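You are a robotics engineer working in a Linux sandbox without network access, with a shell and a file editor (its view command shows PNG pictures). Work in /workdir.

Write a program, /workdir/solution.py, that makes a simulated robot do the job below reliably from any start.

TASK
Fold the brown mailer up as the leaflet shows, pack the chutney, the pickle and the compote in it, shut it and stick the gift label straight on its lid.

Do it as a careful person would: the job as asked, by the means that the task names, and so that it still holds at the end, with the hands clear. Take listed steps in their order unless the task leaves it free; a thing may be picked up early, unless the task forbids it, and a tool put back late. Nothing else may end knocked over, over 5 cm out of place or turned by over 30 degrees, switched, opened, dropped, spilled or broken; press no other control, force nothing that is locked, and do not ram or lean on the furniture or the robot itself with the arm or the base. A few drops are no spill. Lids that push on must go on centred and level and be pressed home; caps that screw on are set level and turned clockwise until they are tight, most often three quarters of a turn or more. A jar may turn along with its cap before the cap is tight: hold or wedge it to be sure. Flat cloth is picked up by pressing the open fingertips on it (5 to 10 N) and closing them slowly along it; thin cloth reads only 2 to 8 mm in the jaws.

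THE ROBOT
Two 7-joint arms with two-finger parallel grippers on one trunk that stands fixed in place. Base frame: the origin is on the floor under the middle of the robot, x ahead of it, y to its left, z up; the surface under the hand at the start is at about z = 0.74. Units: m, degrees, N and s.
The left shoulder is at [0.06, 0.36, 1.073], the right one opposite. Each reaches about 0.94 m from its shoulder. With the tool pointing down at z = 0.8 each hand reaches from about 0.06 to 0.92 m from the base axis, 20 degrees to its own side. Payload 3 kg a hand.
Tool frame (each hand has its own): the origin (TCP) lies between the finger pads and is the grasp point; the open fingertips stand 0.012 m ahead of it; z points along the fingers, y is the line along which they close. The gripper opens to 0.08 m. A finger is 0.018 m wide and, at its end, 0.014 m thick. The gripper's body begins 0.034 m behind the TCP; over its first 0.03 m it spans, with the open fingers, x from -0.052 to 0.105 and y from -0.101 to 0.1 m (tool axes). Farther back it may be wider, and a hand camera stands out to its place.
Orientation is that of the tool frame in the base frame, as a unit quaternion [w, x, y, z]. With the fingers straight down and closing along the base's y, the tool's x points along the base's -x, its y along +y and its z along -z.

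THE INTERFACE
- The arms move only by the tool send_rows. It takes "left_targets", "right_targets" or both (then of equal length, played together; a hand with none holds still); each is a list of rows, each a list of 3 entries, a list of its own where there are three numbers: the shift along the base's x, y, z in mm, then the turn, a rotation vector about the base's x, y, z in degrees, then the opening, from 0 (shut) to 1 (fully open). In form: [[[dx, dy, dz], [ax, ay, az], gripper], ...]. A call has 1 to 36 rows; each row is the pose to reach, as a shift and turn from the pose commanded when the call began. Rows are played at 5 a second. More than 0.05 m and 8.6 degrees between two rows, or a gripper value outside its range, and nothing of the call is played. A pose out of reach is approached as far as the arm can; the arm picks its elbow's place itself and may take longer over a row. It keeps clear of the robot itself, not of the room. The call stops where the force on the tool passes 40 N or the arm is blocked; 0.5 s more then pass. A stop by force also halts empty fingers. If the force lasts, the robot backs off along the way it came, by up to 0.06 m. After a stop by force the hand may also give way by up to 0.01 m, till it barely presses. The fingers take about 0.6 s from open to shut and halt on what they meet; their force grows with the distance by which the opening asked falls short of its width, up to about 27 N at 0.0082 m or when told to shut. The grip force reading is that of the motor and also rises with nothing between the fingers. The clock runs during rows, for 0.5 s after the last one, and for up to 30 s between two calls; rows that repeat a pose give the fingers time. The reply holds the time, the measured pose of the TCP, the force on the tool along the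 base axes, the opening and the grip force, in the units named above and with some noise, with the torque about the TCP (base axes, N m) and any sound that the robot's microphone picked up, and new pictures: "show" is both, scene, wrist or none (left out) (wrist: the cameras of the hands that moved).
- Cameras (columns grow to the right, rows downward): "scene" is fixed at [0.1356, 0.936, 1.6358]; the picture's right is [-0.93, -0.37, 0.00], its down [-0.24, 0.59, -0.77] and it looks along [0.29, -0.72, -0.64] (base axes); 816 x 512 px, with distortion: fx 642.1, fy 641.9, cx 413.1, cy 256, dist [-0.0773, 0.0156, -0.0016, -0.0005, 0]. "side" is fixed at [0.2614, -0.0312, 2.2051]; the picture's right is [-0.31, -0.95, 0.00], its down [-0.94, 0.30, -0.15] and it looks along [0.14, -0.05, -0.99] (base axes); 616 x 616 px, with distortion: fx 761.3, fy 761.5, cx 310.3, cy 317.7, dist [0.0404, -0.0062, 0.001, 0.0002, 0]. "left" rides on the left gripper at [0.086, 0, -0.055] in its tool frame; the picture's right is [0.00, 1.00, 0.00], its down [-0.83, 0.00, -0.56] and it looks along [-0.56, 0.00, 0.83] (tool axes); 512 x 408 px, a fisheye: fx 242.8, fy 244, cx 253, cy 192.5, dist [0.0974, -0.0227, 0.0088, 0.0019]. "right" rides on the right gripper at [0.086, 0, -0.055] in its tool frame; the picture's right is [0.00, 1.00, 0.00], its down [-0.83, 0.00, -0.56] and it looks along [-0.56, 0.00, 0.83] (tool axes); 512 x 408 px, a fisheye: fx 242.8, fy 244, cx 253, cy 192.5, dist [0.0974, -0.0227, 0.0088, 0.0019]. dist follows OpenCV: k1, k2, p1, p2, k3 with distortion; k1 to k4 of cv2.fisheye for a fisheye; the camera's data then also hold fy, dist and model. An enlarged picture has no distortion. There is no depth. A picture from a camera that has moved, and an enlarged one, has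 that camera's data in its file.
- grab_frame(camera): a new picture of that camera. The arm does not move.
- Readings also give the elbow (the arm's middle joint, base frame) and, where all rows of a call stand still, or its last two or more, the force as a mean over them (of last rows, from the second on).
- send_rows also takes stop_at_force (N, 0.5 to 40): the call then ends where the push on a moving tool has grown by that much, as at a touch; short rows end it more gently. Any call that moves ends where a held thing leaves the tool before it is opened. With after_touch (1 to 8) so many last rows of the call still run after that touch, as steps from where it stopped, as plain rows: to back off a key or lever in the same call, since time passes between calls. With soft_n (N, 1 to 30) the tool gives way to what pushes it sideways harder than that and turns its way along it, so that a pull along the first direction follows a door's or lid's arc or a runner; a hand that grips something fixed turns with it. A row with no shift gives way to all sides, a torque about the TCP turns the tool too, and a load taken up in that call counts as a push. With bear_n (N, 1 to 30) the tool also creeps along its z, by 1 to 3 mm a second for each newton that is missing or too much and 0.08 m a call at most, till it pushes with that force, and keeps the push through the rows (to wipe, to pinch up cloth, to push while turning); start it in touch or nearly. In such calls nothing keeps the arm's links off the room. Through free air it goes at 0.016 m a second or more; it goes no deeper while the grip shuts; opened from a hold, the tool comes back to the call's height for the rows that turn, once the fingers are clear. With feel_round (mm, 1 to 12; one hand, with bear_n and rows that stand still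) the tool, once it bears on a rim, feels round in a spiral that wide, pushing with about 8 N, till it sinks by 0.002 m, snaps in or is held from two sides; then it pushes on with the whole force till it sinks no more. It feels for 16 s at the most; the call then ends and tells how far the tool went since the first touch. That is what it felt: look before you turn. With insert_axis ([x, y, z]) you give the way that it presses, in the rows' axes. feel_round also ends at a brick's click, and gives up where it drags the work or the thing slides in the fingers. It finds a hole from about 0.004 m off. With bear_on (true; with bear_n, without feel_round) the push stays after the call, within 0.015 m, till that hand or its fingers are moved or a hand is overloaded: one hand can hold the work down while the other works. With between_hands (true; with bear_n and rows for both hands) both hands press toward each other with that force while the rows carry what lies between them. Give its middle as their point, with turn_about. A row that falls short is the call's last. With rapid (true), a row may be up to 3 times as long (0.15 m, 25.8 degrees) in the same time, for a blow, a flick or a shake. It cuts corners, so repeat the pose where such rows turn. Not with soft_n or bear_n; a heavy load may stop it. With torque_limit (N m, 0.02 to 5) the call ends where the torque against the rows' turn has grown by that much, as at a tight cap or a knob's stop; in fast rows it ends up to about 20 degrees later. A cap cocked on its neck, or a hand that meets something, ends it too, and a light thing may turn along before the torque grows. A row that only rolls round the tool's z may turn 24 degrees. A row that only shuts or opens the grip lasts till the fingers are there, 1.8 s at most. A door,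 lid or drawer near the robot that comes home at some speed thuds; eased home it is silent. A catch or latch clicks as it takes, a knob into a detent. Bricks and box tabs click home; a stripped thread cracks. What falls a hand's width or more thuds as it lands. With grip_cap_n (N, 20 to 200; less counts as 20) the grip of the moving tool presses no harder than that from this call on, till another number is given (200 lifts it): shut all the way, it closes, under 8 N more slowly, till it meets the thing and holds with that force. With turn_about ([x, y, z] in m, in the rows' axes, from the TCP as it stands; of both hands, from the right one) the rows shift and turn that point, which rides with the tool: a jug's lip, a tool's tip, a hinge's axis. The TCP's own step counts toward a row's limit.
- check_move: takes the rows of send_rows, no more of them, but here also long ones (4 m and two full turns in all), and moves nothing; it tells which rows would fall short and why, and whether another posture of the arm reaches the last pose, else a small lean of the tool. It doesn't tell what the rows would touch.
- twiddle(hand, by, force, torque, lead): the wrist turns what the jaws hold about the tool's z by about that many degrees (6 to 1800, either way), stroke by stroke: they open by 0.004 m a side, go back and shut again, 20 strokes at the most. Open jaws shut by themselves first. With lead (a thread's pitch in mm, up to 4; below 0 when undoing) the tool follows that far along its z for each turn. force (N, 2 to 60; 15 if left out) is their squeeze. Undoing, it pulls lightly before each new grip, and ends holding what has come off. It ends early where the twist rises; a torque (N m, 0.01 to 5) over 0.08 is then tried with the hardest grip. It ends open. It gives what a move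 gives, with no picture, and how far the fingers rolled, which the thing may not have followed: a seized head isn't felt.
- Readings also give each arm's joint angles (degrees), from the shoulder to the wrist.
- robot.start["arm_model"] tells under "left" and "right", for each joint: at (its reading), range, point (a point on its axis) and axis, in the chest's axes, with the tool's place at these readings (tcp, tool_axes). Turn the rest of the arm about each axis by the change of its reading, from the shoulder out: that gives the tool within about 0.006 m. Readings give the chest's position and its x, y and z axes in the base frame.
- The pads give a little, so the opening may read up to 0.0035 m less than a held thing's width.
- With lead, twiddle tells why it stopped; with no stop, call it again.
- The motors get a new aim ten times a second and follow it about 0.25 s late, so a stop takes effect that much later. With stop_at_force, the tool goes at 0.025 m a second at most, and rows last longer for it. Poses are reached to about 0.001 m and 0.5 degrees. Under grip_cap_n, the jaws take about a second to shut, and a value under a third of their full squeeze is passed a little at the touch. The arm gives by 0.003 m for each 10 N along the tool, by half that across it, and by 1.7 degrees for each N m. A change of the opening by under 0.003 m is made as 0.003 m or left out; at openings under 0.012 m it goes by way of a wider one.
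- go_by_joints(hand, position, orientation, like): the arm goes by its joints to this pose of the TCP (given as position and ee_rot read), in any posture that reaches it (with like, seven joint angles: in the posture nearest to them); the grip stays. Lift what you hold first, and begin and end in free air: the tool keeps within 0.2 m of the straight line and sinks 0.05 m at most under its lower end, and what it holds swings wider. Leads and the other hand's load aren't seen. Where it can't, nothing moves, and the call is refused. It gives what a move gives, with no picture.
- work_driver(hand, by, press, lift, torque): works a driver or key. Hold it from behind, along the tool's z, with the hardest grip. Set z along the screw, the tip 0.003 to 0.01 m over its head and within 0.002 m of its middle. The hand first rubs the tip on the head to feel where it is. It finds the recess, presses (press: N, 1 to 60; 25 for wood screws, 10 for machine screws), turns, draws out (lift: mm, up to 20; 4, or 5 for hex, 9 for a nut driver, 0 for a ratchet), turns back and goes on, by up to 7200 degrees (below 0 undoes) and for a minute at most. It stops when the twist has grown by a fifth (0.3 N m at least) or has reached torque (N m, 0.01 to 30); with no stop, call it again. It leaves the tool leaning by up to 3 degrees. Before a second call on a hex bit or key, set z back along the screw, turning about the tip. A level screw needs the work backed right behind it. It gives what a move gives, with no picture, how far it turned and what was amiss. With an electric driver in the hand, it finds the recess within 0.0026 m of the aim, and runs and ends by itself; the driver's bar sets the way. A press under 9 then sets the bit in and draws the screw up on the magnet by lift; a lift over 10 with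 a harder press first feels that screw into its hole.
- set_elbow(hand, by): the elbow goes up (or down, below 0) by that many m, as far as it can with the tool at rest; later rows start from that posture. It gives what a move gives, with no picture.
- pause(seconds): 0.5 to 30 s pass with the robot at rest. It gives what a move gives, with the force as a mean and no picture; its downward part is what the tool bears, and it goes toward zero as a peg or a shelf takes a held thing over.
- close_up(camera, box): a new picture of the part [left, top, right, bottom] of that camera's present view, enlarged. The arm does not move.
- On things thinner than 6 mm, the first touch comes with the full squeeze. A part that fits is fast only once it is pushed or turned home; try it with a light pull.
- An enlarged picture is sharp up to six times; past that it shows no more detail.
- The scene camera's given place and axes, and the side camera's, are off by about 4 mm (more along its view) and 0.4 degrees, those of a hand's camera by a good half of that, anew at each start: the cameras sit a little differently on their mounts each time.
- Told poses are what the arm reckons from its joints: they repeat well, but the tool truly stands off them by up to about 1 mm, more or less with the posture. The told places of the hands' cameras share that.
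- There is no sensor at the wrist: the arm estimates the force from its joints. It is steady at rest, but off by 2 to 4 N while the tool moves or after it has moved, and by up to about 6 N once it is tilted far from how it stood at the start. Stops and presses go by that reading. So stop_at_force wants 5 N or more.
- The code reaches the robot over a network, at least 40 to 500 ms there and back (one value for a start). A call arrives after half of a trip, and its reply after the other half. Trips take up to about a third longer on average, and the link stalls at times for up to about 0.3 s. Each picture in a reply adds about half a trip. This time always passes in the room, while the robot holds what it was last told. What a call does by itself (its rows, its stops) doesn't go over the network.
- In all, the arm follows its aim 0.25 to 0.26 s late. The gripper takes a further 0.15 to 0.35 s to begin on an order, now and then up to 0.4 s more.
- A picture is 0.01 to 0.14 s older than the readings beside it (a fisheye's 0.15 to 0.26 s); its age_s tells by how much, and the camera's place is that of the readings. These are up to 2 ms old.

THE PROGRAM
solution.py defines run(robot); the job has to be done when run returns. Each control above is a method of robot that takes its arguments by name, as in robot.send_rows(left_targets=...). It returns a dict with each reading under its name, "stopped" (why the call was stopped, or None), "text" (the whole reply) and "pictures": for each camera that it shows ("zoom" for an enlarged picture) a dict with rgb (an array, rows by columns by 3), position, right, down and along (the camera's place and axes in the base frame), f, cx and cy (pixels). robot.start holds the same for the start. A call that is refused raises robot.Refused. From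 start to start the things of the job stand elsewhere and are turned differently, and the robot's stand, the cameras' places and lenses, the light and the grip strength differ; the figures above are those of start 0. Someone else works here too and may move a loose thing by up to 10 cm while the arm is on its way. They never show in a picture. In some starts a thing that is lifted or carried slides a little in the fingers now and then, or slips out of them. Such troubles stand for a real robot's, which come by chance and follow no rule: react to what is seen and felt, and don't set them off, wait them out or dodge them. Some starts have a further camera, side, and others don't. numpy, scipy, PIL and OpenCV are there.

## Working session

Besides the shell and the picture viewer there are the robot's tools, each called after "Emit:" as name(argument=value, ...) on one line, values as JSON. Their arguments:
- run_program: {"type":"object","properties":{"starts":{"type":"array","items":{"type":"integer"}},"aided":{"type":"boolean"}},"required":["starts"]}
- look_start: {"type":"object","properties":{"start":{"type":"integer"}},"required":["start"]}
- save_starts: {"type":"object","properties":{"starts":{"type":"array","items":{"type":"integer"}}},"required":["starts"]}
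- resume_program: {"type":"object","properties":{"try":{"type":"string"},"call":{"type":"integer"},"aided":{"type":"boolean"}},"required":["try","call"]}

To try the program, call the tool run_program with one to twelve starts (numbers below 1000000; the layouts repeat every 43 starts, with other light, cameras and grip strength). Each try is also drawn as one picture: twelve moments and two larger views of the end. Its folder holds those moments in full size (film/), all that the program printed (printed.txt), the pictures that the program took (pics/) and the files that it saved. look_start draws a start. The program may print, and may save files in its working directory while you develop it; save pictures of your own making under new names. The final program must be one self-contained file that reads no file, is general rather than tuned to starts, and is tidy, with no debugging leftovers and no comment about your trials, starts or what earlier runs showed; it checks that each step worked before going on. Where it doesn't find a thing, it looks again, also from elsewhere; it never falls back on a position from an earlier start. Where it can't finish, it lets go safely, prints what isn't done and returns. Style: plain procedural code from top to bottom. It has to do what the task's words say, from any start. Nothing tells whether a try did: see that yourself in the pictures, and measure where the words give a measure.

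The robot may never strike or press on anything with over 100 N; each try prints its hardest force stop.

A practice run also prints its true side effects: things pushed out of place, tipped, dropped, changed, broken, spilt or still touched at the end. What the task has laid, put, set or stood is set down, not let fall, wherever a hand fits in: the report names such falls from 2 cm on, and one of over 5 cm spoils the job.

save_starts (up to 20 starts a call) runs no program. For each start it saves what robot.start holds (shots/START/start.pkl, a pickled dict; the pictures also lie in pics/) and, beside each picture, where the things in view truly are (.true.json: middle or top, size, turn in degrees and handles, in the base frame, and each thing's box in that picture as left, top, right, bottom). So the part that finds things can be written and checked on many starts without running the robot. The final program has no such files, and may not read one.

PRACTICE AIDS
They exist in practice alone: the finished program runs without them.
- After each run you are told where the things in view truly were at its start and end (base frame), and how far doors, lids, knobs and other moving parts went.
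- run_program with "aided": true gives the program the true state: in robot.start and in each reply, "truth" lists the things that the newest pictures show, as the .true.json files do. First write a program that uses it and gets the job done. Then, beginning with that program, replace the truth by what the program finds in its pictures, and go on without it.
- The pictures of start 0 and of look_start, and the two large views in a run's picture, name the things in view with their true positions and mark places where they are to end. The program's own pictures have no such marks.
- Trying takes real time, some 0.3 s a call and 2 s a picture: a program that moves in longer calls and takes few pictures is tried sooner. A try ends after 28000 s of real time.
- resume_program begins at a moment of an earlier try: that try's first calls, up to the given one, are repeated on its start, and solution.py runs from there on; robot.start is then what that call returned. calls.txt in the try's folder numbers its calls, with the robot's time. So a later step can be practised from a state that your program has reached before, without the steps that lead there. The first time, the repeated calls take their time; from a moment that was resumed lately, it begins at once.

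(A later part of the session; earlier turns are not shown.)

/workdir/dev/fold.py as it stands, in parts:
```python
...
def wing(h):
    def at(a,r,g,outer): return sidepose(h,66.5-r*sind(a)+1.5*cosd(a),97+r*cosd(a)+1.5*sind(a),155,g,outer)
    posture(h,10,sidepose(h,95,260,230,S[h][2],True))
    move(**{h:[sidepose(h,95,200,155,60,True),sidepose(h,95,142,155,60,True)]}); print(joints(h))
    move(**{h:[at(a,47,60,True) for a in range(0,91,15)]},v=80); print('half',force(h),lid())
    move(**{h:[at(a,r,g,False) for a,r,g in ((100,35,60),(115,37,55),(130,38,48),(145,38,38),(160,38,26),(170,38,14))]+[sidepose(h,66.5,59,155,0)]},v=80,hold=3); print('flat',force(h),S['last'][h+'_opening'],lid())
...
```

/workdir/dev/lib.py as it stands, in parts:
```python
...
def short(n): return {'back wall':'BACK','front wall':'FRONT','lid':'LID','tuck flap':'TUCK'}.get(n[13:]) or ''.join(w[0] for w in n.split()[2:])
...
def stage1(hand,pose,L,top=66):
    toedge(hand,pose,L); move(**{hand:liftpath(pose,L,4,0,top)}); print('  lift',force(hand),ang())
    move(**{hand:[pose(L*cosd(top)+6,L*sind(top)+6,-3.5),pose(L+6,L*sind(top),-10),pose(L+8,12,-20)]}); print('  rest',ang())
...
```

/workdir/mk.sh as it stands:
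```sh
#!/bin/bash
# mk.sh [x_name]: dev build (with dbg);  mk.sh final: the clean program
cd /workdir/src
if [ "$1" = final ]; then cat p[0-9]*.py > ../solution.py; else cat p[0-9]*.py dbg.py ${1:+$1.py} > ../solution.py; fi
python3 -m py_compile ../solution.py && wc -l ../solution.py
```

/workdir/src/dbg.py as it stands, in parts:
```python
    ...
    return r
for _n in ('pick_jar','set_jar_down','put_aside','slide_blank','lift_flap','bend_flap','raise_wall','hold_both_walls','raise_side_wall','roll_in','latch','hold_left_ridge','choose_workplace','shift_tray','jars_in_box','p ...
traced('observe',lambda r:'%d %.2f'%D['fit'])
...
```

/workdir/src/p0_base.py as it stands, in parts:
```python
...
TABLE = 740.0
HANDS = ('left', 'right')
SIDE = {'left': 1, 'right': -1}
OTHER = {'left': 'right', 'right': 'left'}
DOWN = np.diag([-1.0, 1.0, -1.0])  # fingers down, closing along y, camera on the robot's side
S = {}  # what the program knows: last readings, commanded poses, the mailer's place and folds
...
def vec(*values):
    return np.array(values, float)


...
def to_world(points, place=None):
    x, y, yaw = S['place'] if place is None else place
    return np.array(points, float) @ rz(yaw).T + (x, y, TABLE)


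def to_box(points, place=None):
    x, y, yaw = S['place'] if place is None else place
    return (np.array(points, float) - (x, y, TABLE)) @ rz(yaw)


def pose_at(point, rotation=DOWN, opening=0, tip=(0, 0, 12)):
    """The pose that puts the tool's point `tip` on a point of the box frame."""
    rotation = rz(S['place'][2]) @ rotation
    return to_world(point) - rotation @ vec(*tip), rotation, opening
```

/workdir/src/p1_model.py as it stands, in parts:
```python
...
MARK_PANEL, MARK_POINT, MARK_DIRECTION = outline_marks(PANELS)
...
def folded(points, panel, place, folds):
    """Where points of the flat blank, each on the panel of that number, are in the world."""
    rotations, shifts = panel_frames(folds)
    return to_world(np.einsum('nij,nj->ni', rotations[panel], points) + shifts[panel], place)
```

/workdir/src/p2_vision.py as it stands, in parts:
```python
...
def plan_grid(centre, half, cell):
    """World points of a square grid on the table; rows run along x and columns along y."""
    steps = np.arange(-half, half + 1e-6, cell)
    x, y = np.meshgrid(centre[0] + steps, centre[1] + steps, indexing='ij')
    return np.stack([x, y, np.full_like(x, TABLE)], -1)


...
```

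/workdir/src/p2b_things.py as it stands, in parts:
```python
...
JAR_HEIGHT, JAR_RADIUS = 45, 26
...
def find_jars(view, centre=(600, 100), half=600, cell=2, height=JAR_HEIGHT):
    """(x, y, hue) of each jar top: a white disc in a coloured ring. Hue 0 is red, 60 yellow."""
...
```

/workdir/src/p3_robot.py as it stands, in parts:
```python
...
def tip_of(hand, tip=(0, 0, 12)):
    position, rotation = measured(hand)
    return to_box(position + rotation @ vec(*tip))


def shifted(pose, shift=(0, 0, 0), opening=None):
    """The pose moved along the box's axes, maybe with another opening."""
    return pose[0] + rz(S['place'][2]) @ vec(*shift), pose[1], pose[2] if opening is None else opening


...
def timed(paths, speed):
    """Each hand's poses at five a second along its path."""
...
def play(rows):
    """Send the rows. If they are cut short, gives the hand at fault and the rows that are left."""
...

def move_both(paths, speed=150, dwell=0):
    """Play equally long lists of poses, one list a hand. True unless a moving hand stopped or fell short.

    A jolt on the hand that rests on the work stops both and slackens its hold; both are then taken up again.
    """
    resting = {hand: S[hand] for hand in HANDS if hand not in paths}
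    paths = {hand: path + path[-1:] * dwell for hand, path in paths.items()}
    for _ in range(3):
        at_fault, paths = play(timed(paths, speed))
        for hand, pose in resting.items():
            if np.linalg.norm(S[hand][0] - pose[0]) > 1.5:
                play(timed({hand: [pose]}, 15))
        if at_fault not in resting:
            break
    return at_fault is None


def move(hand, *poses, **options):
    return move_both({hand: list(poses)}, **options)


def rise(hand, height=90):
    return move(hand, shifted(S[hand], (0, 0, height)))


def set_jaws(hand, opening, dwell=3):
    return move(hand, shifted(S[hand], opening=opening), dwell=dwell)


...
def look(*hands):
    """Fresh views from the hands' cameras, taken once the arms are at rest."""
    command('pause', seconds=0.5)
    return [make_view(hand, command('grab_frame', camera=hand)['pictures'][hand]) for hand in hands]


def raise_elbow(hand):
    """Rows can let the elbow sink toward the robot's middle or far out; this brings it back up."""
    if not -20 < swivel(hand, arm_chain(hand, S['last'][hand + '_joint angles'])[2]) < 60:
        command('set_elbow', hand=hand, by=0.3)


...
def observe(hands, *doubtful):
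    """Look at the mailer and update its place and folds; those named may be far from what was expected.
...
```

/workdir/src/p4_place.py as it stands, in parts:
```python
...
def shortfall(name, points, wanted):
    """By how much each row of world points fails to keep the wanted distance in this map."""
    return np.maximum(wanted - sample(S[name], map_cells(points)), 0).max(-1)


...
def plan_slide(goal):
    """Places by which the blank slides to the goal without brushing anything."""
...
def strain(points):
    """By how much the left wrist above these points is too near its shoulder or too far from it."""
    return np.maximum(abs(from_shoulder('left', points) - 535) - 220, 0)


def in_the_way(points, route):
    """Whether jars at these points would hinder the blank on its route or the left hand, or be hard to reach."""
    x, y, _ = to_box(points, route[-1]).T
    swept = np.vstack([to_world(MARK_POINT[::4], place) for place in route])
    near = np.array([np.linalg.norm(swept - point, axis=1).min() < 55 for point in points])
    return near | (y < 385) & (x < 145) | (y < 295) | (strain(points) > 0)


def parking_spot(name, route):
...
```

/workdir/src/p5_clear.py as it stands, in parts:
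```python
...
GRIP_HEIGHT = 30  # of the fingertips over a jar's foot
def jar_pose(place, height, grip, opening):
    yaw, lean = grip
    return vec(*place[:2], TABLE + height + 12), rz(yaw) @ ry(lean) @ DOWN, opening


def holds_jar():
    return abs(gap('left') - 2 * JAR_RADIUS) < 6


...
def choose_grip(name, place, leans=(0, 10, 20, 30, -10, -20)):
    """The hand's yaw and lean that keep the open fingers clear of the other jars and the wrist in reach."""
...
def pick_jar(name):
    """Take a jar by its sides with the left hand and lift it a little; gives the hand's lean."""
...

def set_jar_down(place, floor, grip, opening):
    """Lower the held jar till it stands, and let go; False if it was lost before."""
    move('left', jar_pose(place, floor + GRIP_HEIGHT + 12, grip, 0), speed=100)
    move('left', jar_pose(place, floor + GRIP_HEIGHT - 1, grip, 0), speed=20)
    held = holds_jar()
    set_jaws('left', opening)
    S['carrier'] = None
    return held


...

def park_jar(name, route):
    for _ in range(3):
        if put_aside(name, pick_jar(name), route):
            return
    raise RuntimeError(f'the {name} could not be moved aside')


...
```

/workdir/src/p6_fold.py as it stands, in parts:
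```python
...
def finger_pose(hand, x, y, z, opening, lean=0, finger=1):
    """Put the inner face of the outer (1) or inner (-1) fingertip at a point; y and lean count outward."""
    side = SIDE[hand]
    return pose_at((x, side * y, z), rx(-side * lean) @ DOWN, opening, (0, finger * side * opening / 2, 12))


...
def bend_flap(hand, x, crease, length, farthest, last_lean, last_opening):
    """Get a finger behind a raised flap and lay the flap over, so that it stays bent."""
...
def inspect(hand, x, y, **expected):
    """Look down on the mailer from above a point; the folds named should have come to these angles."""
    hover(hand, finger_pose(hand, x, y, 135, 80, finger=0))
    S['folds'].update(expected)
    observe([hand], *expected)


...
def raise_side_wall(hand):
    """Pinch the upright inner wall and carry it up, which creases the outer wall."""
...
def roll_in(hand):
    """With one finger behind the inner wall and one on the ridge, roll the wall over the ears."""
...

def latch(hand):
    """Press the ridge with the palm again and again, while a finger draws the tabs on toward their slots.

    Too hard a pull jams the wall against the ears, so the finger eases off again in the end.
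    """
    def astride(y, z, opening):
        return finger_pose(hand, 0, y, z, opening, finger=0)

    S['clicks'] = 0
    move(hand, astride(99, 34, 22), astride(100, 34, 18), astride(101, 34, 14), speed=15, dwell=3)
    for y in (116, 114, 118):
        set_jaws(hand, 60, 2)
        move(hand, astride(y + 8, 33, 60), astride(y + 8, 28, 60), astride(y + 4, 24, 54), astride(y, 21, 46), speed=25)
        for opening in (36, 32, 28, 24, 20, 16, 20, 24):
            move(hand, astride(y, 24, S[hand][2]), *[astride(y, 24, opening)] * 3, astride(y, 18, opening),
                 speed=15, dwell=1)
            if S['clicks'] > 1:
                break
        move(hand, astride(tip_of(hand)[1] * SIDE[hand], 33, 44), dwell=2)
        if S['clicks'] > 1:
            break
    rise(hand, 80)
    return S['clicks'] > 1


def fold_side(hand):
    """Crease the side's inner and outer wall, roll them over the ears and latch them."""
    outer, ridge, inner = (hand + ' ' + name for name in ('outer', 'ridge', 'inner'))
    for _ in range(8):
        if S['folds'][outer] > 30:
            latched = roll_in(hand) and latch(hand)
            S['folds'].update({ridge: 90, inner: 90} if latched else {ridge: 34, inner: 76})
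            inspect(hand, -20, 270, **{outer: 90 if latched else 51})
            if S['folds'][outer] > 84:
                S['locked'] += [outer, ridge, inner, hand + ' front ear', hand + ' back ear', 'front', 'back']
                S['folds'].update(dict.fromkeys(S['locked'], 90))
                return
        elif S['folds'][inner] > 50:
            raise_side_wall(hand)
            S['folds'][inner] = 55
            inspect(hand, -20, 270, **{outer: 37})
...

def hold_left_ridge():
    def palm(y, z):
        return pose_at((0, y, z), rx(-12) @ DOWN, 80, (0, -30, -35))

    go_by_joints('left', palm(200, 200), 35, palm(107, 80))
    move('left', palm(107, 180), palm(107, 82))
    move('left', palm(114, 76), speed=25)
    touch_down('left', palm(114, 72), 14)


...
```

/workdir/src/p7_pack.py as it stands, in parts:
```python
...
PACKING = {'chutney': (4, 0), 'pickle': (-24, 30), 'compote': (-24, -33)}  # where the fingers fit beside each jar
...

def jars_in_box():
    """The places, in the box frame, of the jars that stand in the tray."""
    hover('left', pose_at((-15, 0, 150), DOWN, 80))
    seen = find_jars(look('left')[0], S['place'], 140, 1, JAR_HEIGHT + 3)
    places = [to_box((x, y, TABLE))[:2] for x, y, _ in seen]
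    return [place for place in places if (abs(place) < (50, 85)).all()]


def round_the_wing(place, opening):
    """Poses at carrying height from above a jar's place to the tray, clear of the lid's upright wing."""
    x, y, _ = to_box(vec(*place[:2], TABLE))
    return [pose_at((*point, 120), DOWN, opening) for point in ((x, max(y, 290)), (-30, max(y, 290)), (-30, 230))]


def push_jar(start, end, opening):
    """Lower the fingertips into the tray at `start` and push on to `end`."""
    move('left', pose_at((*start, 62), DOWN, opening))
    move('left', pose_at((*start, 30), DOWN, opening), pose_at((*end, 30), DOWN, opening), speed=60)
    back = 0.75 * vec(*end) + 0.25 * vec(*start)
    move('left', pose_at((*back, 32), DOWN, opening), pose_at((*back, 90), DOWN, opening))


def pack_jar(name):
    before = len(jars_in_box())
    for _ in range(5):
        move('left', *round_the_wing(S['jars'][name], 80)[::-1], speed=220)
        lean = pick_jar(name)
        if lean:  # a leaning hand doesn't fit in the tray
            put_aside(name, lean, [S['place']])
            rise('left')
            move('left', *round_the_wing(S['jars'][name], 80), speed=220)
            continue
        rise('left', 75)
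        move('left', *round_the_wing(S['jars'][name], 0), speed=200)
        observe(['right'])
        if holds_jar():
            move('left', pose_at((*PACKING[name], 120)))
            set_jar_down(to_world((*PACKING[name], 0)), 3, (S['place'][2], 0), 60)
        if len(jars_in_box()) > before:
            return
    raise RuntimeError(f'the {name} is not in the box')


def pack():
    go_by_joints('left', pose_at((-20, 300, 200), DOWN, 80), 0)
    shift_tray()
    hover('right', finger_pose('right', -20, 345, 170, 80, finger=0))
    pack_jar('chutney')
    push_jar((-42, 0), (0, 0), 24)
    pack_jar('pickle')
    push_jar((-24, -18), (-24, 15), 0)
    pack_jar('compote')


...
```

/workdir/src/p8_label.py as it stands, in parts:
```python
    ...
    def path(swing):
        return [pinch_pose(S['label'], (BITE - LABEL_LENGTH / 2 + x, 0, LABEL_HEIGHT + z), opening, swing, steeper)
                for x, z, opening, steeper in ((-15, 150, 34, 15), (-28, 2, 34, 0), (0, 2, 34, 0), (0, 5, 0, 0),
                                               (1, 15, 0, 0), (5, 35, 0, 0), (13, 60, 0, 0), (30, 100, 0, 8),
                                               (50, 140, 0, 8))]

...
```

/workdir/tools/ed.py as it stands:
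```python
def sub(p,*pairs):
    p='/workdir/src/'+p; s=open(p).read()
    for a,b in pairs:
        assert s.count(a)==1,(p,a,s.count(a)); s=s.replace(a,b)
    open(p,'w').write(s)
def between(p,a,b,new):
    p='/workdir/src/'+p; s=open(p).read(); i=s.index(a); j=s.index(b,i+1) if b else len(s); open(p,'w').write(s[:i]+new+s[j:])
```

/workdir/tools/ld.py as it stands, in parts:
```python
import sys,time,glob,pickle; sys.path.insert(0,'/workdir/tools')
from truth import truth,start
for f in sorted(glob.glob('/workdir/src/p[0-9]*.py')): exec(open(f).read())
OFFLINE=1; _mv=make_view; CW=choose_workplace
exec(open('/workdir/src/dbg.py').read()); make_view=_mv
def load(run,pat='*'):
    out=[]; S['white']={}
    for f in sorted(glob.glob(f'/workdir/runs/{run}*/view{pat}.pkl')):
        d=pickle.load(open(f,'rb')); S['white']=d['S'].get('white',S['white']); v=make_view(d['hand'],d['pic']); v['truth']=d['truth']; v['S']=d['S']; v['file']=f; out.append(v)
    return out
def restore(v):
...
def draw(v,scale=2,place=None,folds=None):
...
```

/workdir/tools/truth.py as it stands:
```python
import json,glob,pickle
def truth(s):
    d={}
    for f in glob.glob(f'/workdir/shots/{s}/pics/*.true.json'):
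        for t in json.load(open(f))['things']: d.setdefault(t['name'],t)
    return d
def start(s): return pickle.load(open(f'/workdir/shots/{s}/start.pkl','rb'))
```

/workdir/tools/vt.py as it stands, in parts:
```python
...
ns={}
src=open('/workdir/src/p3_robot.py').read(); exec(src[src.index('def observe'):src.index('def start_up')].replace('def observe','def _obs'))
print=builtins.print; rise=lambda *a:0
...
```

```bash
cd /workdir; cat > /tmp/e.py <<'E'
exec(open('/workdir/tools/ed.py').read())
between('p6_fold.py','def latch(hand)','def hold_left_ridge','''def latch(hand):
    """Press the ridge with the palm again and again, while a finger draws the tabs on toward their slots.

    Too hard a pull jams the wall against the ears, so the finger eases off again in the end.
    """
    def astride(y, z, opening):
        return finger_pose(hand, 0, y, z, opening, finger=0)

    S['clicks'], holder = 0, S[OTHER[hand]]
    move(hand, astride(99, 34, 22), astride(100, 34, 18), astride(101, 34, 14), speed=15, dwell=3)
    for ease in (7, 10, 12):
        if hand == 'left':  # firmly held, the back wall would lean in under the ridge
            move('right', shifted(holder, (0, 0, ease)), speed=15)
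        set_jaws(hand, 60, 2)
        move(hand, astride(124, 33, 60), astride(124, 28, 60), astride(120, 24, 54), astride(116, 22, 46), speed=25)
        for opening in (36, 32, 28, 24, 20, 16, 20, 24):
            move(hand, astride(116, 24, S[hand][2]), *[astride(116, 24, opening)] * 3, astride(116, 18.5, opening),
                 speed=15, dwell=1)
            if S['clicks'] > 1:
                break
        move(hand, astride(tip_of(hand)[1] * SIDE[hand], 33, 44), dwell=2)
        if S['clicks'] > 1:
            break
    else:
        move(OTHER[hand], holder, speed=15)
    rise(hand, 80)
    return S['clicks'] > 1


def fold_side(hand):
    """Crease the side's inner and outer wall, roll them over the ears and latch them."""
    outer, ridge, inner = (hand + ' ' + name for name in ('outer', 'ridge', 'inner'))
    for _ in range(7):
        if S['folds'][outer] <= 30 and S['folds'][inner] <= 50:
            bend_flap(hand, 0, 184.5, 66, 150, 25, 80)
            inspect(hand, -20, 270, **{inner: 72})
        elif S['folds'][outer] <= 30:
            raise_side_wall(hand)
            S['folds'][inner] = 55
            inspect(hand, -20, 270, **{outer: 37})
        elif roll_in(hand) and latch(hand):
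            S['locked'] += [outer, ridge, inner, hand + ' front ear', hand + ' back ear', 'front', 'back']
            S['folds'].update(dict.fromkeys(S['locked'], 90))
            inspect(hand, -20, 270)
            return
        else:
            S['folds'].update({ridge: 20, inner: 74})
            inspect(hand, -20, 270, **{outer: 50})
    raise RuntimeError(f'the {hand} wall did not latch')


''')
between('p3_robot.py','def move_both','def move(hand','''def move_both(paths, speed=150, dwell=0):
    """Play equally long lists of poses, one list a hand. True unless a moving hand stopped or fell short.

    Two kinds of stop do no harm and the move is taken up again: a jolt on the hand that rests on the work,
    whose hold is then renewed, and card that slips off open fingers.
    """
    resting = {hand: S[hand] for hand in HANDS if hand not in paths}
    paths = {hand: path + path[-1:] * dwell for hand, path in paths.items()}
    for _ in range(3):
        at_fault, paths = play(timed(paths, speed))
        slipped = at_fault and 'left the tool' in (S['last']['stopped'] or '')
        if slipped and at_fault == S['carrier']:
            S['carrier'] = None
        for hand, pose in resting.items():
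            if np.linalg.norm(S[hand][0] - pose[0]) > 1.5:
                play(timed({hand: [pose]}, 15))
        if not (at_fault in resting or slipped and S[at_fault][2] > 5):
            break
    return at_fault is None


''')
between('p5_clear.py','def set_jar_down','def park_jar','''def carry_jar(name, goal, grip):
    """Carry the held jar to a place; just over the table if a way round the other jars is free. False if it is lost."""
    start, goal, parts = S['jars'][name][:2], goal[:2], np.linspace(0, 1, 14)[:, None]
    vias = plan_grid((start + goal) / 2, 200, 20).reshape(-1, 1, 3)[..., :2]
    ways = np.hstack([start + parts * (vias - start), vias + parts * (goal - vias)])

    def crowding(points, room):
        distances = np.linalg.norm(ways[:, :, None] - points[:, :2], axis=3).min(2, initial=room)
        return np.minimum(distances[:, 0], distances[:, -1]) - distances.min(1)

    marks = folded(MARK_POINT, MARK_PANEL, S['place'], S['folds'])[::8]
    hindered = crowding(np.array([jar for other, jar in S['jars'].items() if other != name]), 74)
    trouble = (hindered + 3 * crowding(marks[marks[:, 2] > TABLE + 30], 140) + strain(ways).max(1)
               + shortfall('clearance', ways, 80) + shortfall('inland', ways, 35))
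    best = np.argmin(100 * trouble + np.linalg.norm(np.diff(ways, axis=1), axis=(1, 2)))
    height = GRIP_HEIGHT + (15 if hindered[best] < 4 else JAR_HEIGHT + 12)
    move('left', *((vec(*point, TABLE + height + 12), S['left'][1], 0) for point in (start, vias[best, 0])),
         jar_pose(goal, height, grip, 0), speed=200)
    S['jars'][name][:2] = S['left'][0][:2]
    return holds_jar()


def set_jar_down(place, floor, grip, opening):
    """Lower the held jar till it stands, and let go; False if it was lost before."""
    if move('left', jar_pose(place, floor + GRIP_HEIGHT + 12, grip, 0)):
        move('left', jar_pose(place, floor + GRIP_HEIGHT - 1, grip, 0), speed=20)
    held = holds_jar()
    set_jaws('left', opening)
    S['carrier'] = None
    return held


def put_aside(name, lean, route):
    """Stand the held jar on a free spot left of the mailer; False if it was lost on the way."""
    spot = parking_spot(name, route)
    grip = choose_grip(name, spot, [lean])
    return carry_jar(name, spot, grip) and set_jar_down(spot, 0, grip, 80)


''')
between('p7_pack.py','def jars_in_box','def push_jar','''def round_the_wing(place):
    """Take the empty left hand to above a place, keeping clear of the lid's upright wing."""
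    start, goal = to_box([S['left'][0], vec(*place[:2], TABLE)])[:, :2]
    corners = [(x, max(y, 290)) for x, y in (start, goal) if max(start[0], goal[0]) > 0]
    rise('left', max(TABLE + 140 - S['left'][0][2], 0))
    move('left', *(pose_at((*point, 140), DOWN, 80) for point in corners + [goal]), speed=220)
    raise_elbow('left')


def jars_in_box():
    """How many jars stand in the tray."""
    round_the_wing(to_world((-15, 0, 0)))
    seen = find_jars(look('left')[0], S['place'], 140, 1, JAR_HEIGHT + 3)
    return sum((abs(to_box((x, y, TABLE))[:2]) < (50, 85)).all() for x, y, _ in seen)


''')
between('p7_pack.py','def pack_jar','def pack():','''def pack_jar(name):
    """Fetch a jar, lift it over the left wall and stand it in the tray."""
    before, upright = jars_in_box(), (S['place'][2], 0)
    for _ in range(5):
        round_the_wing(S['jars'][name])
        lean = pick_jar(name)
        if lean:  # a leaning hand doesn't fit in the tray
            put_aside(name, lean, [S['place']])
        elif carry_jar(name, to_world((-30, 290, 0)), upright):
            observe(['right'])
            if holds_jar() and move('left', pose_at((-30, 170, GRIP_HEIGHT + 15)), pose_at((-30, 160, 120)),
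                                    pose_at((*PACKING[name], 120)), speed=220):
                set_jar_down(to_world((*PACKING[name], 0)), 3, upright, 60)
            S['jars'][name][:2] = S['left'][0][:2]
            if jars_in_box() > before:
                return
    raise RuntimeError(f'the {name} is not in the box')


''')
E
python3 /tmp/e.py; cat src/p8_label.py; grep -n "STAGE 8" -A16 runs/090_start33/log.txt | cut -c1-220
```

```text
# ---------------------------------------------------------------- the gift label

LID_TOP, LABEL_SHIFT = 70.5, -20  # the leaflet shows the label right of the lid's middle
PITCH, BITE = 50, 14  # of the fingers under the level, and how much of the label they take


def pinch_pose(place, point, opening, swing, steeper=0):
    """The right fingertips at a point of this frame, the pads sloping forward and swung in their plane."""
    rotation = rz(place[2]) @ ry(PITCH + steeper - 90) @ rz(-90) @ DOWN @ ry(swing)
    return to_world(point, place) - rotation @ vec(0, 0, 12), rotation, opening


def spot_label():
    """Look down on the feeder, from several places if need be, and update the label's place."""
    for shift in ((0, 0), (0, 0), (0, 80), (70, 0), (-60, 0), (0, -60)):
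        outward = S['label'][:2] + shift - S['shoulder']['right']
        aim = S['shoulder']['right'] + outward * np.clip(1, *vec(380, 690) / np.linalg.norm(outward))
        hover('right', (vec(*aim, TABLE + 230), DOWN, 34), 230)
        label = find_label(look('right')[0], S['label'], 200, 1)
        if label is not None:
            S['label'] = label
            return
    raise RuntimeError('the label is not on its feeder')


def withdraw_right():
    """Bring the right hand, high over everything, to an upright posture beside the box."""
    rise('right', TABLE + 320 - S['right'][0][2])
    go_by_joints('right', pose_at((0, -340, 320), DOWN, 80))


def label_drift():
    """How far the label lies from where it was spotted; NaN if it isn't seen lying there."""
    label = find_label(look('right')[0], S['label'], 160, 1)
    return np.nan if label is None else np.linalg.norm(label[:2] - S['label'][:2])


def peel_label():
    """Pinch the end that overhangs the feeder and peel the label off; gives the hand's swing, or None."""
    def path(swing):
        return [pinch_pose(S['label'], (BITE - LABEL_LENGTH / 2 + x, 0, LABEL_HEIGHT + z), opening, swing, steeper)
                for x, z, opening, steeper in ((-15, 150, 34, 15), (-28, 2, 34, 0), (0, 2, 34, 0), (0, 5, 0, 0),
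                                               (1, 15, 0, 0), (5, 35, 0, 0), (13, 60, 0, 0), (30, 100, 0, 8),
                                               (50, 140, 0, 8))]

    def effort(swing):
        return solve_arm('right', path(swing)[1], 10)[1] + abs(swing) / 15

    for swing in sorted((0, 20, -20, 35), key=effort):
        above, before, under, shut_on, *peeling = path(swing)
        go_by_joints('right', above, 10, before)
        if in_reach('right', path(swing)):
            break
    move('right', above, blend(above, before, 0.4))
    if label_drift() > 10:
        return None
    if not move('right', before, under, speed=100):
        move('right', before, above)
        return None
    move('right', shut_on, dwell=5)
    move('right', *peeling, speed=60)
    if label_drift() < 15:
        return None
    S['carrier'] = 'right'
    return swing


def lay_label(swing):
    """Touch the label's hanging end on the lid and roll the rest down while drawing back."""
    def at(x, height, opening=0):
        return pinch_pose(S['place'], (x, LABEL_SHIFT, LID_TOP + height), opening, swing)

    far_end, lowest = LABEL_LENGTH / 2, 17 + 9 * abs(sin(swing)) * sin(PITCH)
    go_by_joints('right', at(far_end - 54, 150), 10)
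    observe(['left'])
    move('right', at(far_end - 54, 100), dwell=4)
    rolling = [at(far_end - np.sqrt(97 ** 2 - height ** 2), height) for height in (81, 70, 55, 40, 28, lowest)]
    move('right', *rolling, speed=40)
    set_jaws('right', 14, 4)
    S['carrier'] = None
    move('right', shifted(S['right'], (-35, 0, 0)), speed=30)
    move('right', shifted(S['right'], (-10, -20, 90)))


def label_on_lid():
    """The label's place in the box frame, or None."""
    hover('left', pose_at((30, 0, 190), DOWN, 80))
    observe(['left'])
    label = find_label(look('left')[0], S['place'], 160, 1, LID_TOP)
    return None if label is None else vec(*to_box((*label[:2], TABLE))[:2], label[2] - S['place'][2])


def press_label(label):
    """Dab the label down with both fingertips, from its far end to its near end."""
    dabs = [pose_at((label[0] + x, label[1], LID_TOP + z), DOWN, 30) for x in np.linspace(48, -48, 8) for z in (6, -3, 6)]
    move('left', dabs[0])
    move('left', *dabs, speed=25)
    rise('left', 120)


def stick_label():
    withdraw_right()
    for _ in range(4):
        hover('left', pose_at((0, 260, 170), DOWN, 80))
        spot_label()
        swing = peel_label()
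        if swing is None:
            continue
        lay_label(swing)
        withdraw_right()
        label = label_on_lid()
        if label is not None:
            press_label(label)
            break
    label = label_on_lid()
    if label is None:
        raise RuntimeError('the label is not on the lid')
    if abs(label[2]) > 6 or abs(label[0]) > 14:
        raise RuntimeError('the label does not sit straight on the lid')


151:== STAGE 8 stick_label after call 514
152-[520 858s] spot_label  | [-0.2 -0.4 -0.1] lr=90/85 li=90/94 lw=90/94 | F [-1. -1.  0.] [ 0. -0.  0.] sw [-11, 10] gift[  23. -374.   75.] yaw27 z[74. 76.]
153-[525 868s] label_drift 1.1899448602326503 | [-0.2 -0.4 -0.1] lr=90/85 li=90/94 lw=90/94 | F [ 0. -2. -1.] [ 1. -2. -1.] sw [-11, 24] gift[  23. -374.   75.] yaw27 z[74. 76.]
154-  STOP 528 stopped in row 4 (right hand): the force on the tool passed its limit at 40 N (the readings are from
155-    mv 528 r[ -10.  -390.8   98.6] g0.1 F[ 1. -2.  4.] lr=85 li=94 lw=94 rr=84
156-[530 875s] label_drift nan | [-0.3 -0.5 -0.2] lr=90/85 li=90/94 lw=90/94 rr=90/84 | F [-1.  0.  1.] [ 1. -2.  3.] sw [-11, 11] gift[  31. -371.   89.] yaw27 z[ 75. 103.]
157-[530 875s] peel_label 0 | [-0.3 -0.5 -0.2] lr=90/85 li=90/94 lw=90/94 rr=90/84 | F [-1.  0.  1.] [ 1. -2.  3.] sw [-11, 11] gift[  31. -371.   89.] yaw27 z[ 75. 103.]
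158-[533 884s] observe ['left'] 250 1.00 | [-0.2 -0.5 -0.3] lr=90/85 rr=90/84 ri=90/95 | F [ 0.  1. -0.] [ 1. -1. -1.] sw [-11, 8]
159-[538 896s] lay_label  | [ 1.6 -1.5  0.1] lr=90/85 rr=90/84 ri=90/95 | F [-2. -0. -0.] [ 2. -0. -1.] sw [-11, -8] gift[  6. -25.  71.]t1 yaw-3 z[69. 72.]
160-[543 907s] observe ['left'] 272 0.91 | [ 0.8 -1.6 -0.3] lr=90/85 li=90/94 lw=90/94 rr=90/84 ri=90/95 | F [-2. -0.  1.] [ 0.  0. -0.] sw [17, 18]
161-[545 909s] label_on_lid [  7.7 -24.1  -2.8] | [ 0.8 -1.6 -0.3] lr=90/85 li=90/94 lw=90/94 rr=90/84 ri=90/95 | F [-1. -0.  1.] [-0.  0. -0.] sw [17, 18] gift[  6. -25.  71.]t1 yaw-3 z[69. 72.]
162-[549 925s] press_label  | [ 0.1 -1.2 -0.1] lr=90/85 rr=90/84 ri=90/95 | F [-2.  0.  2.] [ 1. -0. -0.] sw [10, 18] gift[  7. -25.  70.]t2 yaw-3 z[68. 72.]
163-[552 928s] observe ['left'] 270 0.92 | [ 0.9 -1.3 -0. ] lr=90/85 li=90/94 lw=90/94 rr=90/84 ri=90/95 | F [-2. -0. -2.] [ 0.  0. -1.] sw [18, 18]
164-[554 930s] label_on_lid [  7.8 -24.3  -2.5] | [ 0.9 -1.3 -0. ] lr=90/85 li=90/94 lw=90/94 rr=90/84 ri=90/95 | F [-1. -0. -2.] [ 0.  0. -0.] sw [18, 18] gift[  7. -25.  70.]t2 yaw-3 z[68. 72.]
165-[556 930s] end | [ 0.8 -1.2 -0. ] lr=90/85 li=90/94 lw=90/94 rr=90/84 ri=90/95 | F [-1. -0. -2.] [ 0.  0. -0.] sw [18, 18]
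```

```bash
cd /workdir; cat > /tmp/e.py <<'E'
exec(open('/workdir/tools/ed.py').read())
sub('p8_label.py',("""                                               (1, 15, 0, 0), (5, 35, 0, 0), (13, 60, 0, 0), (30, 100, 0, 8),
                                               (50, 140, 0, 8))]""","""                                               (6, 16, 0, 0), (19, 45, 0, 0), (33, 77, 0, 4), (50, 140, 0, 8))]"""),
("""    move('right', *peeling, speed=60)
""","""    for pose in peeling:
        move('right', pose, speed=60)
"""))
sub('dbg.py',("'pick_jar','set_jar_down'","'pick_jar','carry_jar','set_jar_down'"),("'put_aside',",""))
E
python3 /tmp/e.py; cat > /tmp/a.py <<'E'
exec(open('/workdir/tools/ld.py').read())
P=builtins.print
def move(hand,*poses,**k):
    P('    ',[to_box(p[0]).round().tolist() for p in poses]); S[hand]=poses[-1]; return True
def note(*a): pass
holds_jar=lambda:True
for st in (33,22,37):
    d=pickle.load(open(f'runs/090_start{st}/stage6.pkl','rb')); S.update(d['S'])
    P(st,{k:to_box((*v[:2],740))[:2].round().tolist() for k,v in S['jars'].items()})
    for n in PACKING:
        t=time.time(); carry_jar(n,to_world((-30,290,0)),(0,0)); S['jars'][n][:2]=S['place'][:2]
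for st in (25,5,41,0,35):
    d=pickle.load(open(f'runs/090_start{st}/stage1.pkl','rb')); S.update(d['S']); route=plan_slide(CW())
    P(st,{k:to_box((*v[:2],740))[:2].round().tolist() for k,v in S['jars'].items()})
    for n,j in S['jars'].items():
        if in_the_way(vec(*j[:2],TABLE)[None],route)[0]: t=time.time(); carry_jar(n,parking_spot(n,route),(0,0))
P(time.time()-t)
E
python3 /tmp/a.py
```

```text
33 {'compote': [153.0, 330.0], 'chutney': [78.0, 390.0], 'pickle': [168.0, 420.0]}
     [[78.0, 390.0, 57.0], [24.0, 340.0, 57.0], [-30.0, 290.0, 57.0]]
     [[168.0, 420.0, 57.0], [69.0, 375.0, 57.0], [-30.0, 290.0, 57.0]]
     [[153.0, 330.0, 57.0], [62.0, 310.0, 57.0], [-30.0, 290.0, 57.0]]
22 {'compote': [157.0, 329.0], 'chutney': [84.0, 391.0], 'pickle': [174.0, 419.0]}
     [[84.0, 391.0, 57.0], [27.0, 340.0, 57.0], [-30.0, 290.0, 57.0]]
     [[174.0, 419.0, 57.0], [73.0, 375.0, 57.0], [-30.0, 290.0, 57.0]]
     [[157.0, 329.0, 57.0], [64.0, 310.0, 57.0], [-30.0, 290.0, 57.0]]
37 {'compote': [176.0, 314.0], 'chutney': [106.0, 378.0], 'pickle': [196.0, 401.0]}
     [[106.0, 378.0, 57.0], [38.0, 334.0, 57.0], [-30.0, 290.0, 57.0]]
     [[196.0, 401.0, 57.0], [84.0, 365.0, 57.0], [-30.0, 290.0, 57.0]]
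     [[176.0, 314.0, 57.0], [73.0, 302.0, 57.0], [-30.0, 290.0, 57.0]]
25 {'compote': [-182.0, 244.0], 'chutney': [-81.0, 271.0], 'pickle': [116.0, 316.0]}
     [[-182.0, 244.0, 57.0], [-138.0, 338.0, 57.0], [-39.0, 419.0, 57.0]]
     [[-81.0, 271.0, 57.0], [-107.0, 352.0, 57.0], [-134.0, 432.0, 57.0]]
     [[116.0, 316.0, 57.0], [26.0, 482.0, 57.0], [-72.0, 504.0, 57.0]]
5 {'compote': [-91.0, 419.0], 'chutney': [156.0, 231.0], 'pickle': [272.0, 225.0]}
     [[-91.0, 419.0, 57.0], [23.0, 436.0, 57.0], [136.0, 453.0, 57.0]]
     [[156.0, 231.0, 57.0], [65.0, 362.0, 57.0], [54.0, 503.0, 57.0]]
     [[272.0, 225.0, 57.0], [254.0, 472.0, 57.0], [139.0, 545.0, 57.0]]
41 {'compote': [-48.0, 333.0], 'chutney': [34.0, 374.0], 'pickle': [-205.0, 361.0]}
     [[-48.0, 333.0, 57.0], [-86.0, 437.0, 57.0], [-124.0, 541.0, 57.0]]
     [[34.0, 374.0, 57.0], [-166.0, 444.0, 57.0], [-216.0, 571.0, 57.0]]
     [[-205.0, 361.0, 57.0], [-71.0, 444.0, 57.0], [-40.0, 573.0, 57.0]]
0 {'compote': [-150.0, 274.0], 'chutney': [-142.0, 414.0], 'pickle': [105.0, 274.0]}
     [[-150.0, 274.0, 57.0], [-69.0, 384.0, 57.0], [-2.0, 531.0, 57.0]]
     [[-142.0, 414.0, 57.0], [-118.0, 488.0, 57.0], [-94.0, 561.0, 57.0]]
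     [[105.0, 274.0, 57.0], [101.0, 576.0, 57.0], [-20.0, 620.0, 57.0]]
35 {'compote': [-117.0, 317.0], 'chutney': [-308.0, 199.0], 'pickle': [-195.0, 273.0]}
     [[-117.0, 317.0, 57.0], [-180.0, 364.0, 57.0], [-242.0, 411.0, 57.0]]
     [[-308.0, 199.0, 57.0], [-323.0, 307.0, 57.0], [-338.0, 415.0, 57.0]]
     [[-195.0, 273.0, 57.0], [-138.0, 482.0, 57.0], [-283.0, 493.0, 57.0]]
0.09113669395446777
```

```bash
cd /workdir; ./mk.sh; cp -r src /workdir/src_bak12; cat tools/ev.sh
```

```text
1671 ../solution.py
#!/bin/bash
# ev.sh run: only the events (stops, shortfalls, refusals, bad fits) with the stage
for d in /workdir/runs/$1*; do echo "=== $(basename $d)"; awk '/STOP|SHORT|REFUSED|^   fit|Error|SOUND/{print; p=1; next} /^== STAGE/{next} p&&/^\[/{print "      -> " $2,$3,$4,$5; p=0}' $d/log.txt | sed 's/out of reach, approached as far as the arm can://; s/the force on the tool passed its limit//; s/(the readings.*//; s/stopped in //; s/ (1 is at the shoulder)//; s/  */ /g' | grep -v 'click, click' | cut -c1-${2:-150}; done
```

Emit:
run_program(starts=[0,5,41,35,25,9,16,23,38,39,20,17], aided=true)

```text
start 0: the program ran to its end; ended at 580 s after 367 calls; force stops 3, the hardest at 40 N; side effects: none; picture: runs/095_start0/film.png
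truly, at the start (base frame, m): brown mailer middle [0.431, -0.148, 0.741], turned -110.0 degrees; chutney middle [0.441, 0.29, 0.762], turned -128.0 degrees; brown mailer inside top [0.435, -0.149, 0.743], turned -110.0 degrees; pickle middle [0.624, 0.074, 0.762], turned 168.0 degrees; compote middle [0.386, 0.162, 0.762], turned -153.0 degrees; gift label middle [0.458, -0.481, 0.815], turned -94.0 degrees; brown mailer right lid wing middle [0.577, -0.333, 0.741], turned to 0.0 degrees (shut 90.0, open 0.0); brown mailer lid middle [0.619, -0.217, 0.741], turned to -0.0 degrees (shut 90.0, open 0.0); brown mailer right back ear middle [0.478, -0.309, 0.741], turned to 0.0 degrees (shut 90.0, open 0.0); brown mailer left inner wall middle [0.506, 0.057, 0.741], turned to 0.0 degrees (shut 90.0, open 0.0); brown mailer back wall middle [0.526, -0.183, 0.741], turned to -0.0 degrees (shut 90.0, open 0.0); brown mailer left wall top middle [0.493, 0.022, 0.741], turned to 0.0 degrees (shut 90.0, open 0.0); brown mailer tuck flap middle [0.709, -0.25, 0.741], turned to -0.0 degrees (shut 90.0, open 0.0); label feeder middle [0.484, -0.483, 0.777], turned -94.0 degrees; brown mailer left outer wall middle [0.48, -0.013, 0.741], turned to 0.0 degrees (shut 90.0, open 0.0); brown mailer right outer wall middle [0.381, -0.282, 0.741], turned to 0.0 degrees (shut 90.0, open 0.0)
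truly, at the end (base frame, m): brown mailer middle [0.467, 0.021, 0.741], turned -102.0 degrees; chutney middle [0.538, 0.411, 0.762], turned -128.0 degrees; brown mailer inside top [0.471, 0.02, 0.743], turned -102.0 degrees; pickle middle [0.627, 0.44, 0.762], turned -177.0 degrees; compote middle [0.613, 0.35, 0.762], turned -153.0 degrees; gift label middle [0.458, -0.481, 0.815], turned -94.0 degrees; brown mailer right back ear middle [0.512, -0.106, 0.785], turned to 71.1 degrees (shut 90.0, open 0.0); brown mailer right lid wing middle [0.602, -0.133, 0.835], turned to -2.9 degrees (shut 90.0, open 0.0); brown mailer right inner wall middle [0.423, -0.19, 0.756], turned to 23.4 degrees (shut 90.0, open 0.0); brown mailer right front ear middle [0.384, -0.069, 0.786], turned to 89.8 degrees (shut 90.0, open 0.0); brown mailer right wall top middle [0.43, -0.156, 0.742], turned to 0.5 degrees (shut 90.0, open 0.0); brown mailer right outer wall middle [0.438, -0.119, 0.742], turned to 0.3 degrees (shut 90.0, open 0.0); brown mailer lid middle [0.626, -0.013, 0.835], turned to -0.4 degrees (shut 90.0, open 0.0); brown mailer back wall middle [0.557, 0.002, 0.766], turned to 44.7 degrees (shut 90.0, open 0.0); brown mailer front wall middle [0.382, 0.039, 0.769], turned to 52.3 degrees (shut 90.0, open 0.0); brown mailer tuck flap middle [0.693, -0.027, 0.902], turned to -0.0 degrees (shut 90.0, open 0.0)
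truly, parts that move: brown mailer right lid wing turns from 90 (shut) to 0 (open) degrees: 0 at the start, -3 to 0.4 on the way, -2.9 at the end; brown mailer lid turns from 90 (shut) to 0 (open) degrees: -0 at the start, -1.2 to -0 on the way, -0.4 at the end; brown mailer right back ear turns from 90 (shut) to 0 (open) degrees: 0 at the start, 0 to 172 on the way, 71.1 at the end; brown mailer left inner wall turns from 90 (shut) to 0 (open) degrees: 0 at the start, 0 to 140.5 on the way, 65.2 at the end; brown mailer back wall turns from 90 (shut) to 0 (open) degrees: -0 at the start, -0 to 92 on the way, 44.7 at the end; brown mailer left wall top turns from 90 (shut) to 0 (open) degrees: 0 at the start, -0.3 to 72.3 on the way, 33.3 at the end; brown mailer tuck flap turns from 90 (shut) to 0 (open) degrees: -0 at the start, -0 to -0 on the way, -0 at the end; brown mailer left outer wall turns from 90 (shut) to 0 (open) degrees: 0 at the start, 0 to 90.9 on the way, 51.8 at the end
FAILED in fold_left RuntimeError('the mailer is lost from sight')

start 5: the program ran to its end; ended at 671 s after 341 calls; force stops 1, the hardest at 50 N; side effects: none; picture: runs/095_start5/film.png
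truly, at the start (base frame, m): brown mailer middle [0.416, -0.031, 0.741], turned -98.0 degrees; chutney middle [0.6, 0.178, 0.762], turned -58.0 degrees; brown mailer inside top [0.419, -0.032, 0.743], turned -98.0 degrees; pickle middle [0.714, 0.156, 0.762], turned 87.0 degrees; compote middle [0.379, 0.396, 0.762], turned -85.0 degrees; gift label middle [0.602, -0.409, 0.815], turned -122.0 degrees; brown mailer left inner wall middle [0.444, 0.185, 0.741], turned to 0.0 degrees (shut 90.0, open 0.0); brown mailer right back ear middle [0.497, -0.178, 0.741], turned to 0.0 degrees (shut 90.0, open 0.0); brown mailer left wall top middle [0.439, 0.148, 0.741], turned to 0.0 degrees (shut 90.0, open 0.0); brown mailer right outer wall middle [0.397, -0.173, 0.741], turned to 0.0 degrees (shut 90.0, open 0.0); brown mailer back wall middle [0.516, -0.044, 0.741], turned to -0.0 degrees (shut 90.0, open 0.0); brown mailer right lid wing middle [0.599, -0.179, 0.741], turned to 0.0 degrees (shut 90.0, open 0.0); brown mailer right wall top middle [0.392, -0.21, 0.741], turned to 0.0 degrees (shut 90.0, open 0.0); brown mailer left outer wall middle [0.434, 0.111, 0.741], turned to 0.0 degrees (shut 90.0, open 0.0); brown mailer lid middle [0.614, -0.057, 0.741], turned to -0.0 degrees (shut 90.0, open 0.0); brown mailer right inner wall middle [0.387, -0.247, 0.741], turned to 0.0 degrees (shut 90.0, open 0.0)
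truly, at the end (base frame, m): brown mailer middle [0.473, 0.087, 0.742], turned -85.0 degrees; chutney middle [0.533, 0.461, 0.762], turned -58.0 degrees; brown mailer inside top [0.477, 0.087, 0.743], turned -85.0 degrees; pickle middle [0.624, 0.49, 0.762], turned 118.0 degrees; compote middle [0.608, 0.401, 0.762], turned -84.0 degrees; gift label middle [0.602, -0.409, 0.815], turned -122.0 degrees; brown mailer right front ear middle [0.418, -0.021, 0.786], turned to 92.2 degrees (shut 90.0, open 0.0); brown mailer right inner wall middle [0.49, -0.128, 0.754], turned to 21.8 degrees (shut 90.0, open 0.0); brown mailer right wall top middle [0.488, -0.093, 0.742], turned to 0.1 degrees (shut 90.0, open 0.0); brown mailer right back ear middle [0.553, -0.021, 0.785], turned to 72.0 degrees (shut 90.0, open 0.0); brown mailer right outer wall middle [0.485, -0.055, 0.741], turned to -0.0 degrees (shut 90.0, open 0.0); brown mailer right lid wing middle [0.648, -0.022, 0.834], turned to -1.1 degrees (shut 90.0, open 0.0); brown mailer front wall middle [0.386, 0.08, 0.768], turned to 51.6 degrees (shut 90.0, open 0.0); brown mailer back wall middle [0.565, 0.094, 0.765], turned to 43.4 degrees (shut 90.0, open 0.0); brown mailer lid middle [0.637, 0.1, 0.833], turned to -0.2 degrees (shut 90.0, open 0.0); brown mailer tuck flap middle [0.706, 0.106, 0.899], turned to -0.0 degrees (shut 90.0, open 0.0)
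truly, parts that move: brown mailer left inner wall turns from 90 (shut) to 0 (open) degrees: 0 at the start, 0 to 139.9 on the way, 100.1 at the end; brown mailer right back ear turns from 90 (shut) to 0 (open) degrees: 0 at the start, 0 to 172 on the way, 72 at the end; brown mailer left wall top turns from 90 (shut) to 0 (open) degrees: 0 at the start, -0.4 to 84.6 on the way, 37.5 at the end; brown mailer right outer wall turns from 90 (shut) to 0 (open) degrees: 0 at the start, 0 to 6.2 on the way, -0 at the end; brown mailer back wall turns from 90 (shut) to 0 (open) degrees: -0 at the start, -0 to 92 on the way, 43.4 at the end; brown mailer right lid wing turns from 90 (shut) to 0 (open) degrees: 0 at the start, -1.3 to 0.3 on the way, -1.1 at the end; brown mailer right wall top turns from 90 (shut) to 0 (open) degrees: 0 at the start, -0.2 to 0.5 on the way, 0.1 at the end; brown mailer left outer wall turns from 90 (shut) to 0 (open) degrees: 0 at the start, 0 to 90.8 on the way, 89.1 at the end
FAILED in fold_left RuntimeError('the mailer is lost from sight')

start 41: the program ran to its end; ended at 941 s after 549 calls; force stops 0; side effects: none; picture: runs/095_start41/film.png
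truly, at the start (base frame, m): brown mailer middle [0.555, -0.159, 0.741], turned -110.0 degrees; chutney middle [0.719, 0.181, 0.762], turned 1.0 degrees; brown mailer inside top [0.558, -0.161, 0.743], turned -110.0 degrees; pickle middle [0.49, 0.252, 0.762], turned -149.0 degrees; compote middle [0.627, 0.17, 0.762], turned -162.0 degrees; gift label middle [0.829, -0.473, 0.815], turned -125.0 degrees; brown mailer right outer wall middle [0.505, -0.293, 0.741], turned to 0.0 degrees (shut 90.0, open 0.0); brown mailer right wall top middle [0.492, -0.329, 0.741], turned to 0.0 degrees (shut 90.0, open 0.0); brown mailer right inner wall middle [0.479, -0.364, 0.741], turned to 0.0 degrees (shut 90.0, open 0.0); brown mailer right back ear middle [0.601, -0.321, 0.741], turned to 0.0 degrees (shut 90.0, open 0.0); brown mailer right front ear middle [0.414, -0.251, 0.741], turned to -0.0 degrees (shut 90.0, open 0.0); brown mailer back wall middle [0.649, -0.195, 0.741], turned to -0.0 degrees (shut 90.0, open 0.0); brown mailer right lid wing middle [0.701, -0.345, 0.741], turned to 0.0 degrees (shut 90.0, open 0.0); brown mailer front wall middle [0.46, -0.124, 0.741], turned to 0.0 degrees (shut 90.0, open 0.0); brown mailer lid middle [0.742, -0.229, 0.741], turned to -0.0 degrees (shut 90.0, open 0.0); brown mailer left front ear middle [0.508, 0.002, 0.741], turned to -0.0 degrees (shut 90.0, open 0.0)
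truly, at the end (base frame, m): gift label middle [0.482, 0.015, 0.81], turned -94.0 degrees; brown mailer lid middle [0.483, 0.034, 0.808], turned to 91.5 degrees (shut 90.0, open 0.0); brown mailer back wall middle [0.548, 0.031, 0.776], turned to 90.6 degrees (shut 90.0, open 0.0); brown mailer left wall top middle [0.487, 0.139, 0.811], turned to 79.1 degrees (shut 90.0, open 0.0); brown mailer right wall top middle [0.477, -0.071, 0.811], turned to 77.9 degrees (shut 90.0, open 0.0); brown mailer right lid wing middle [0.478, -0.06, 0.782], turned to 96.5 degrees (shut 90.0, open 0.0); brown mailer left lid wing middle [0.488, 0.129, 0.782], turned to 93.8 degrees (shut 90.0, open 0.0); brown mailer tuck flap middle [0.418, 0.037, 0.775], turned to 88.1 degrees (shut 90.0, open 0.0); brown mailer front wall middle [0.415, 0.038, 0.776], turned to 89.4 degrees (shut 90.0, open 0.0); brown mailer right inner wall middle [0.477, -0.067, 0.778], turned to 101.4 degrees (shut 90.0, open 0.0); brown mailer left inner wall middle [0.487, 0.136, 0.778], turned to 100.2 degrees (shut 90.0, open 0.0); brown mailer left outer wall middle [0.487, 0.143, 0.776], turned to 89.7 degrees (shut 90.0, open 0.0); brown mailer right outer wall middle [0.477, -0.074, 0.776], turned to 89.7 degrees (shut 90.0, open 0.0); brown mailer left front ear middle [0.451, 0.141, 0.775], turned to 89.6 degrees (shut 90.0, open 0.0); brown mailer right front ear middle [0.44, -0.069, 0.775], turned to 89.6 degrees (shut 90.0, open 0.0)
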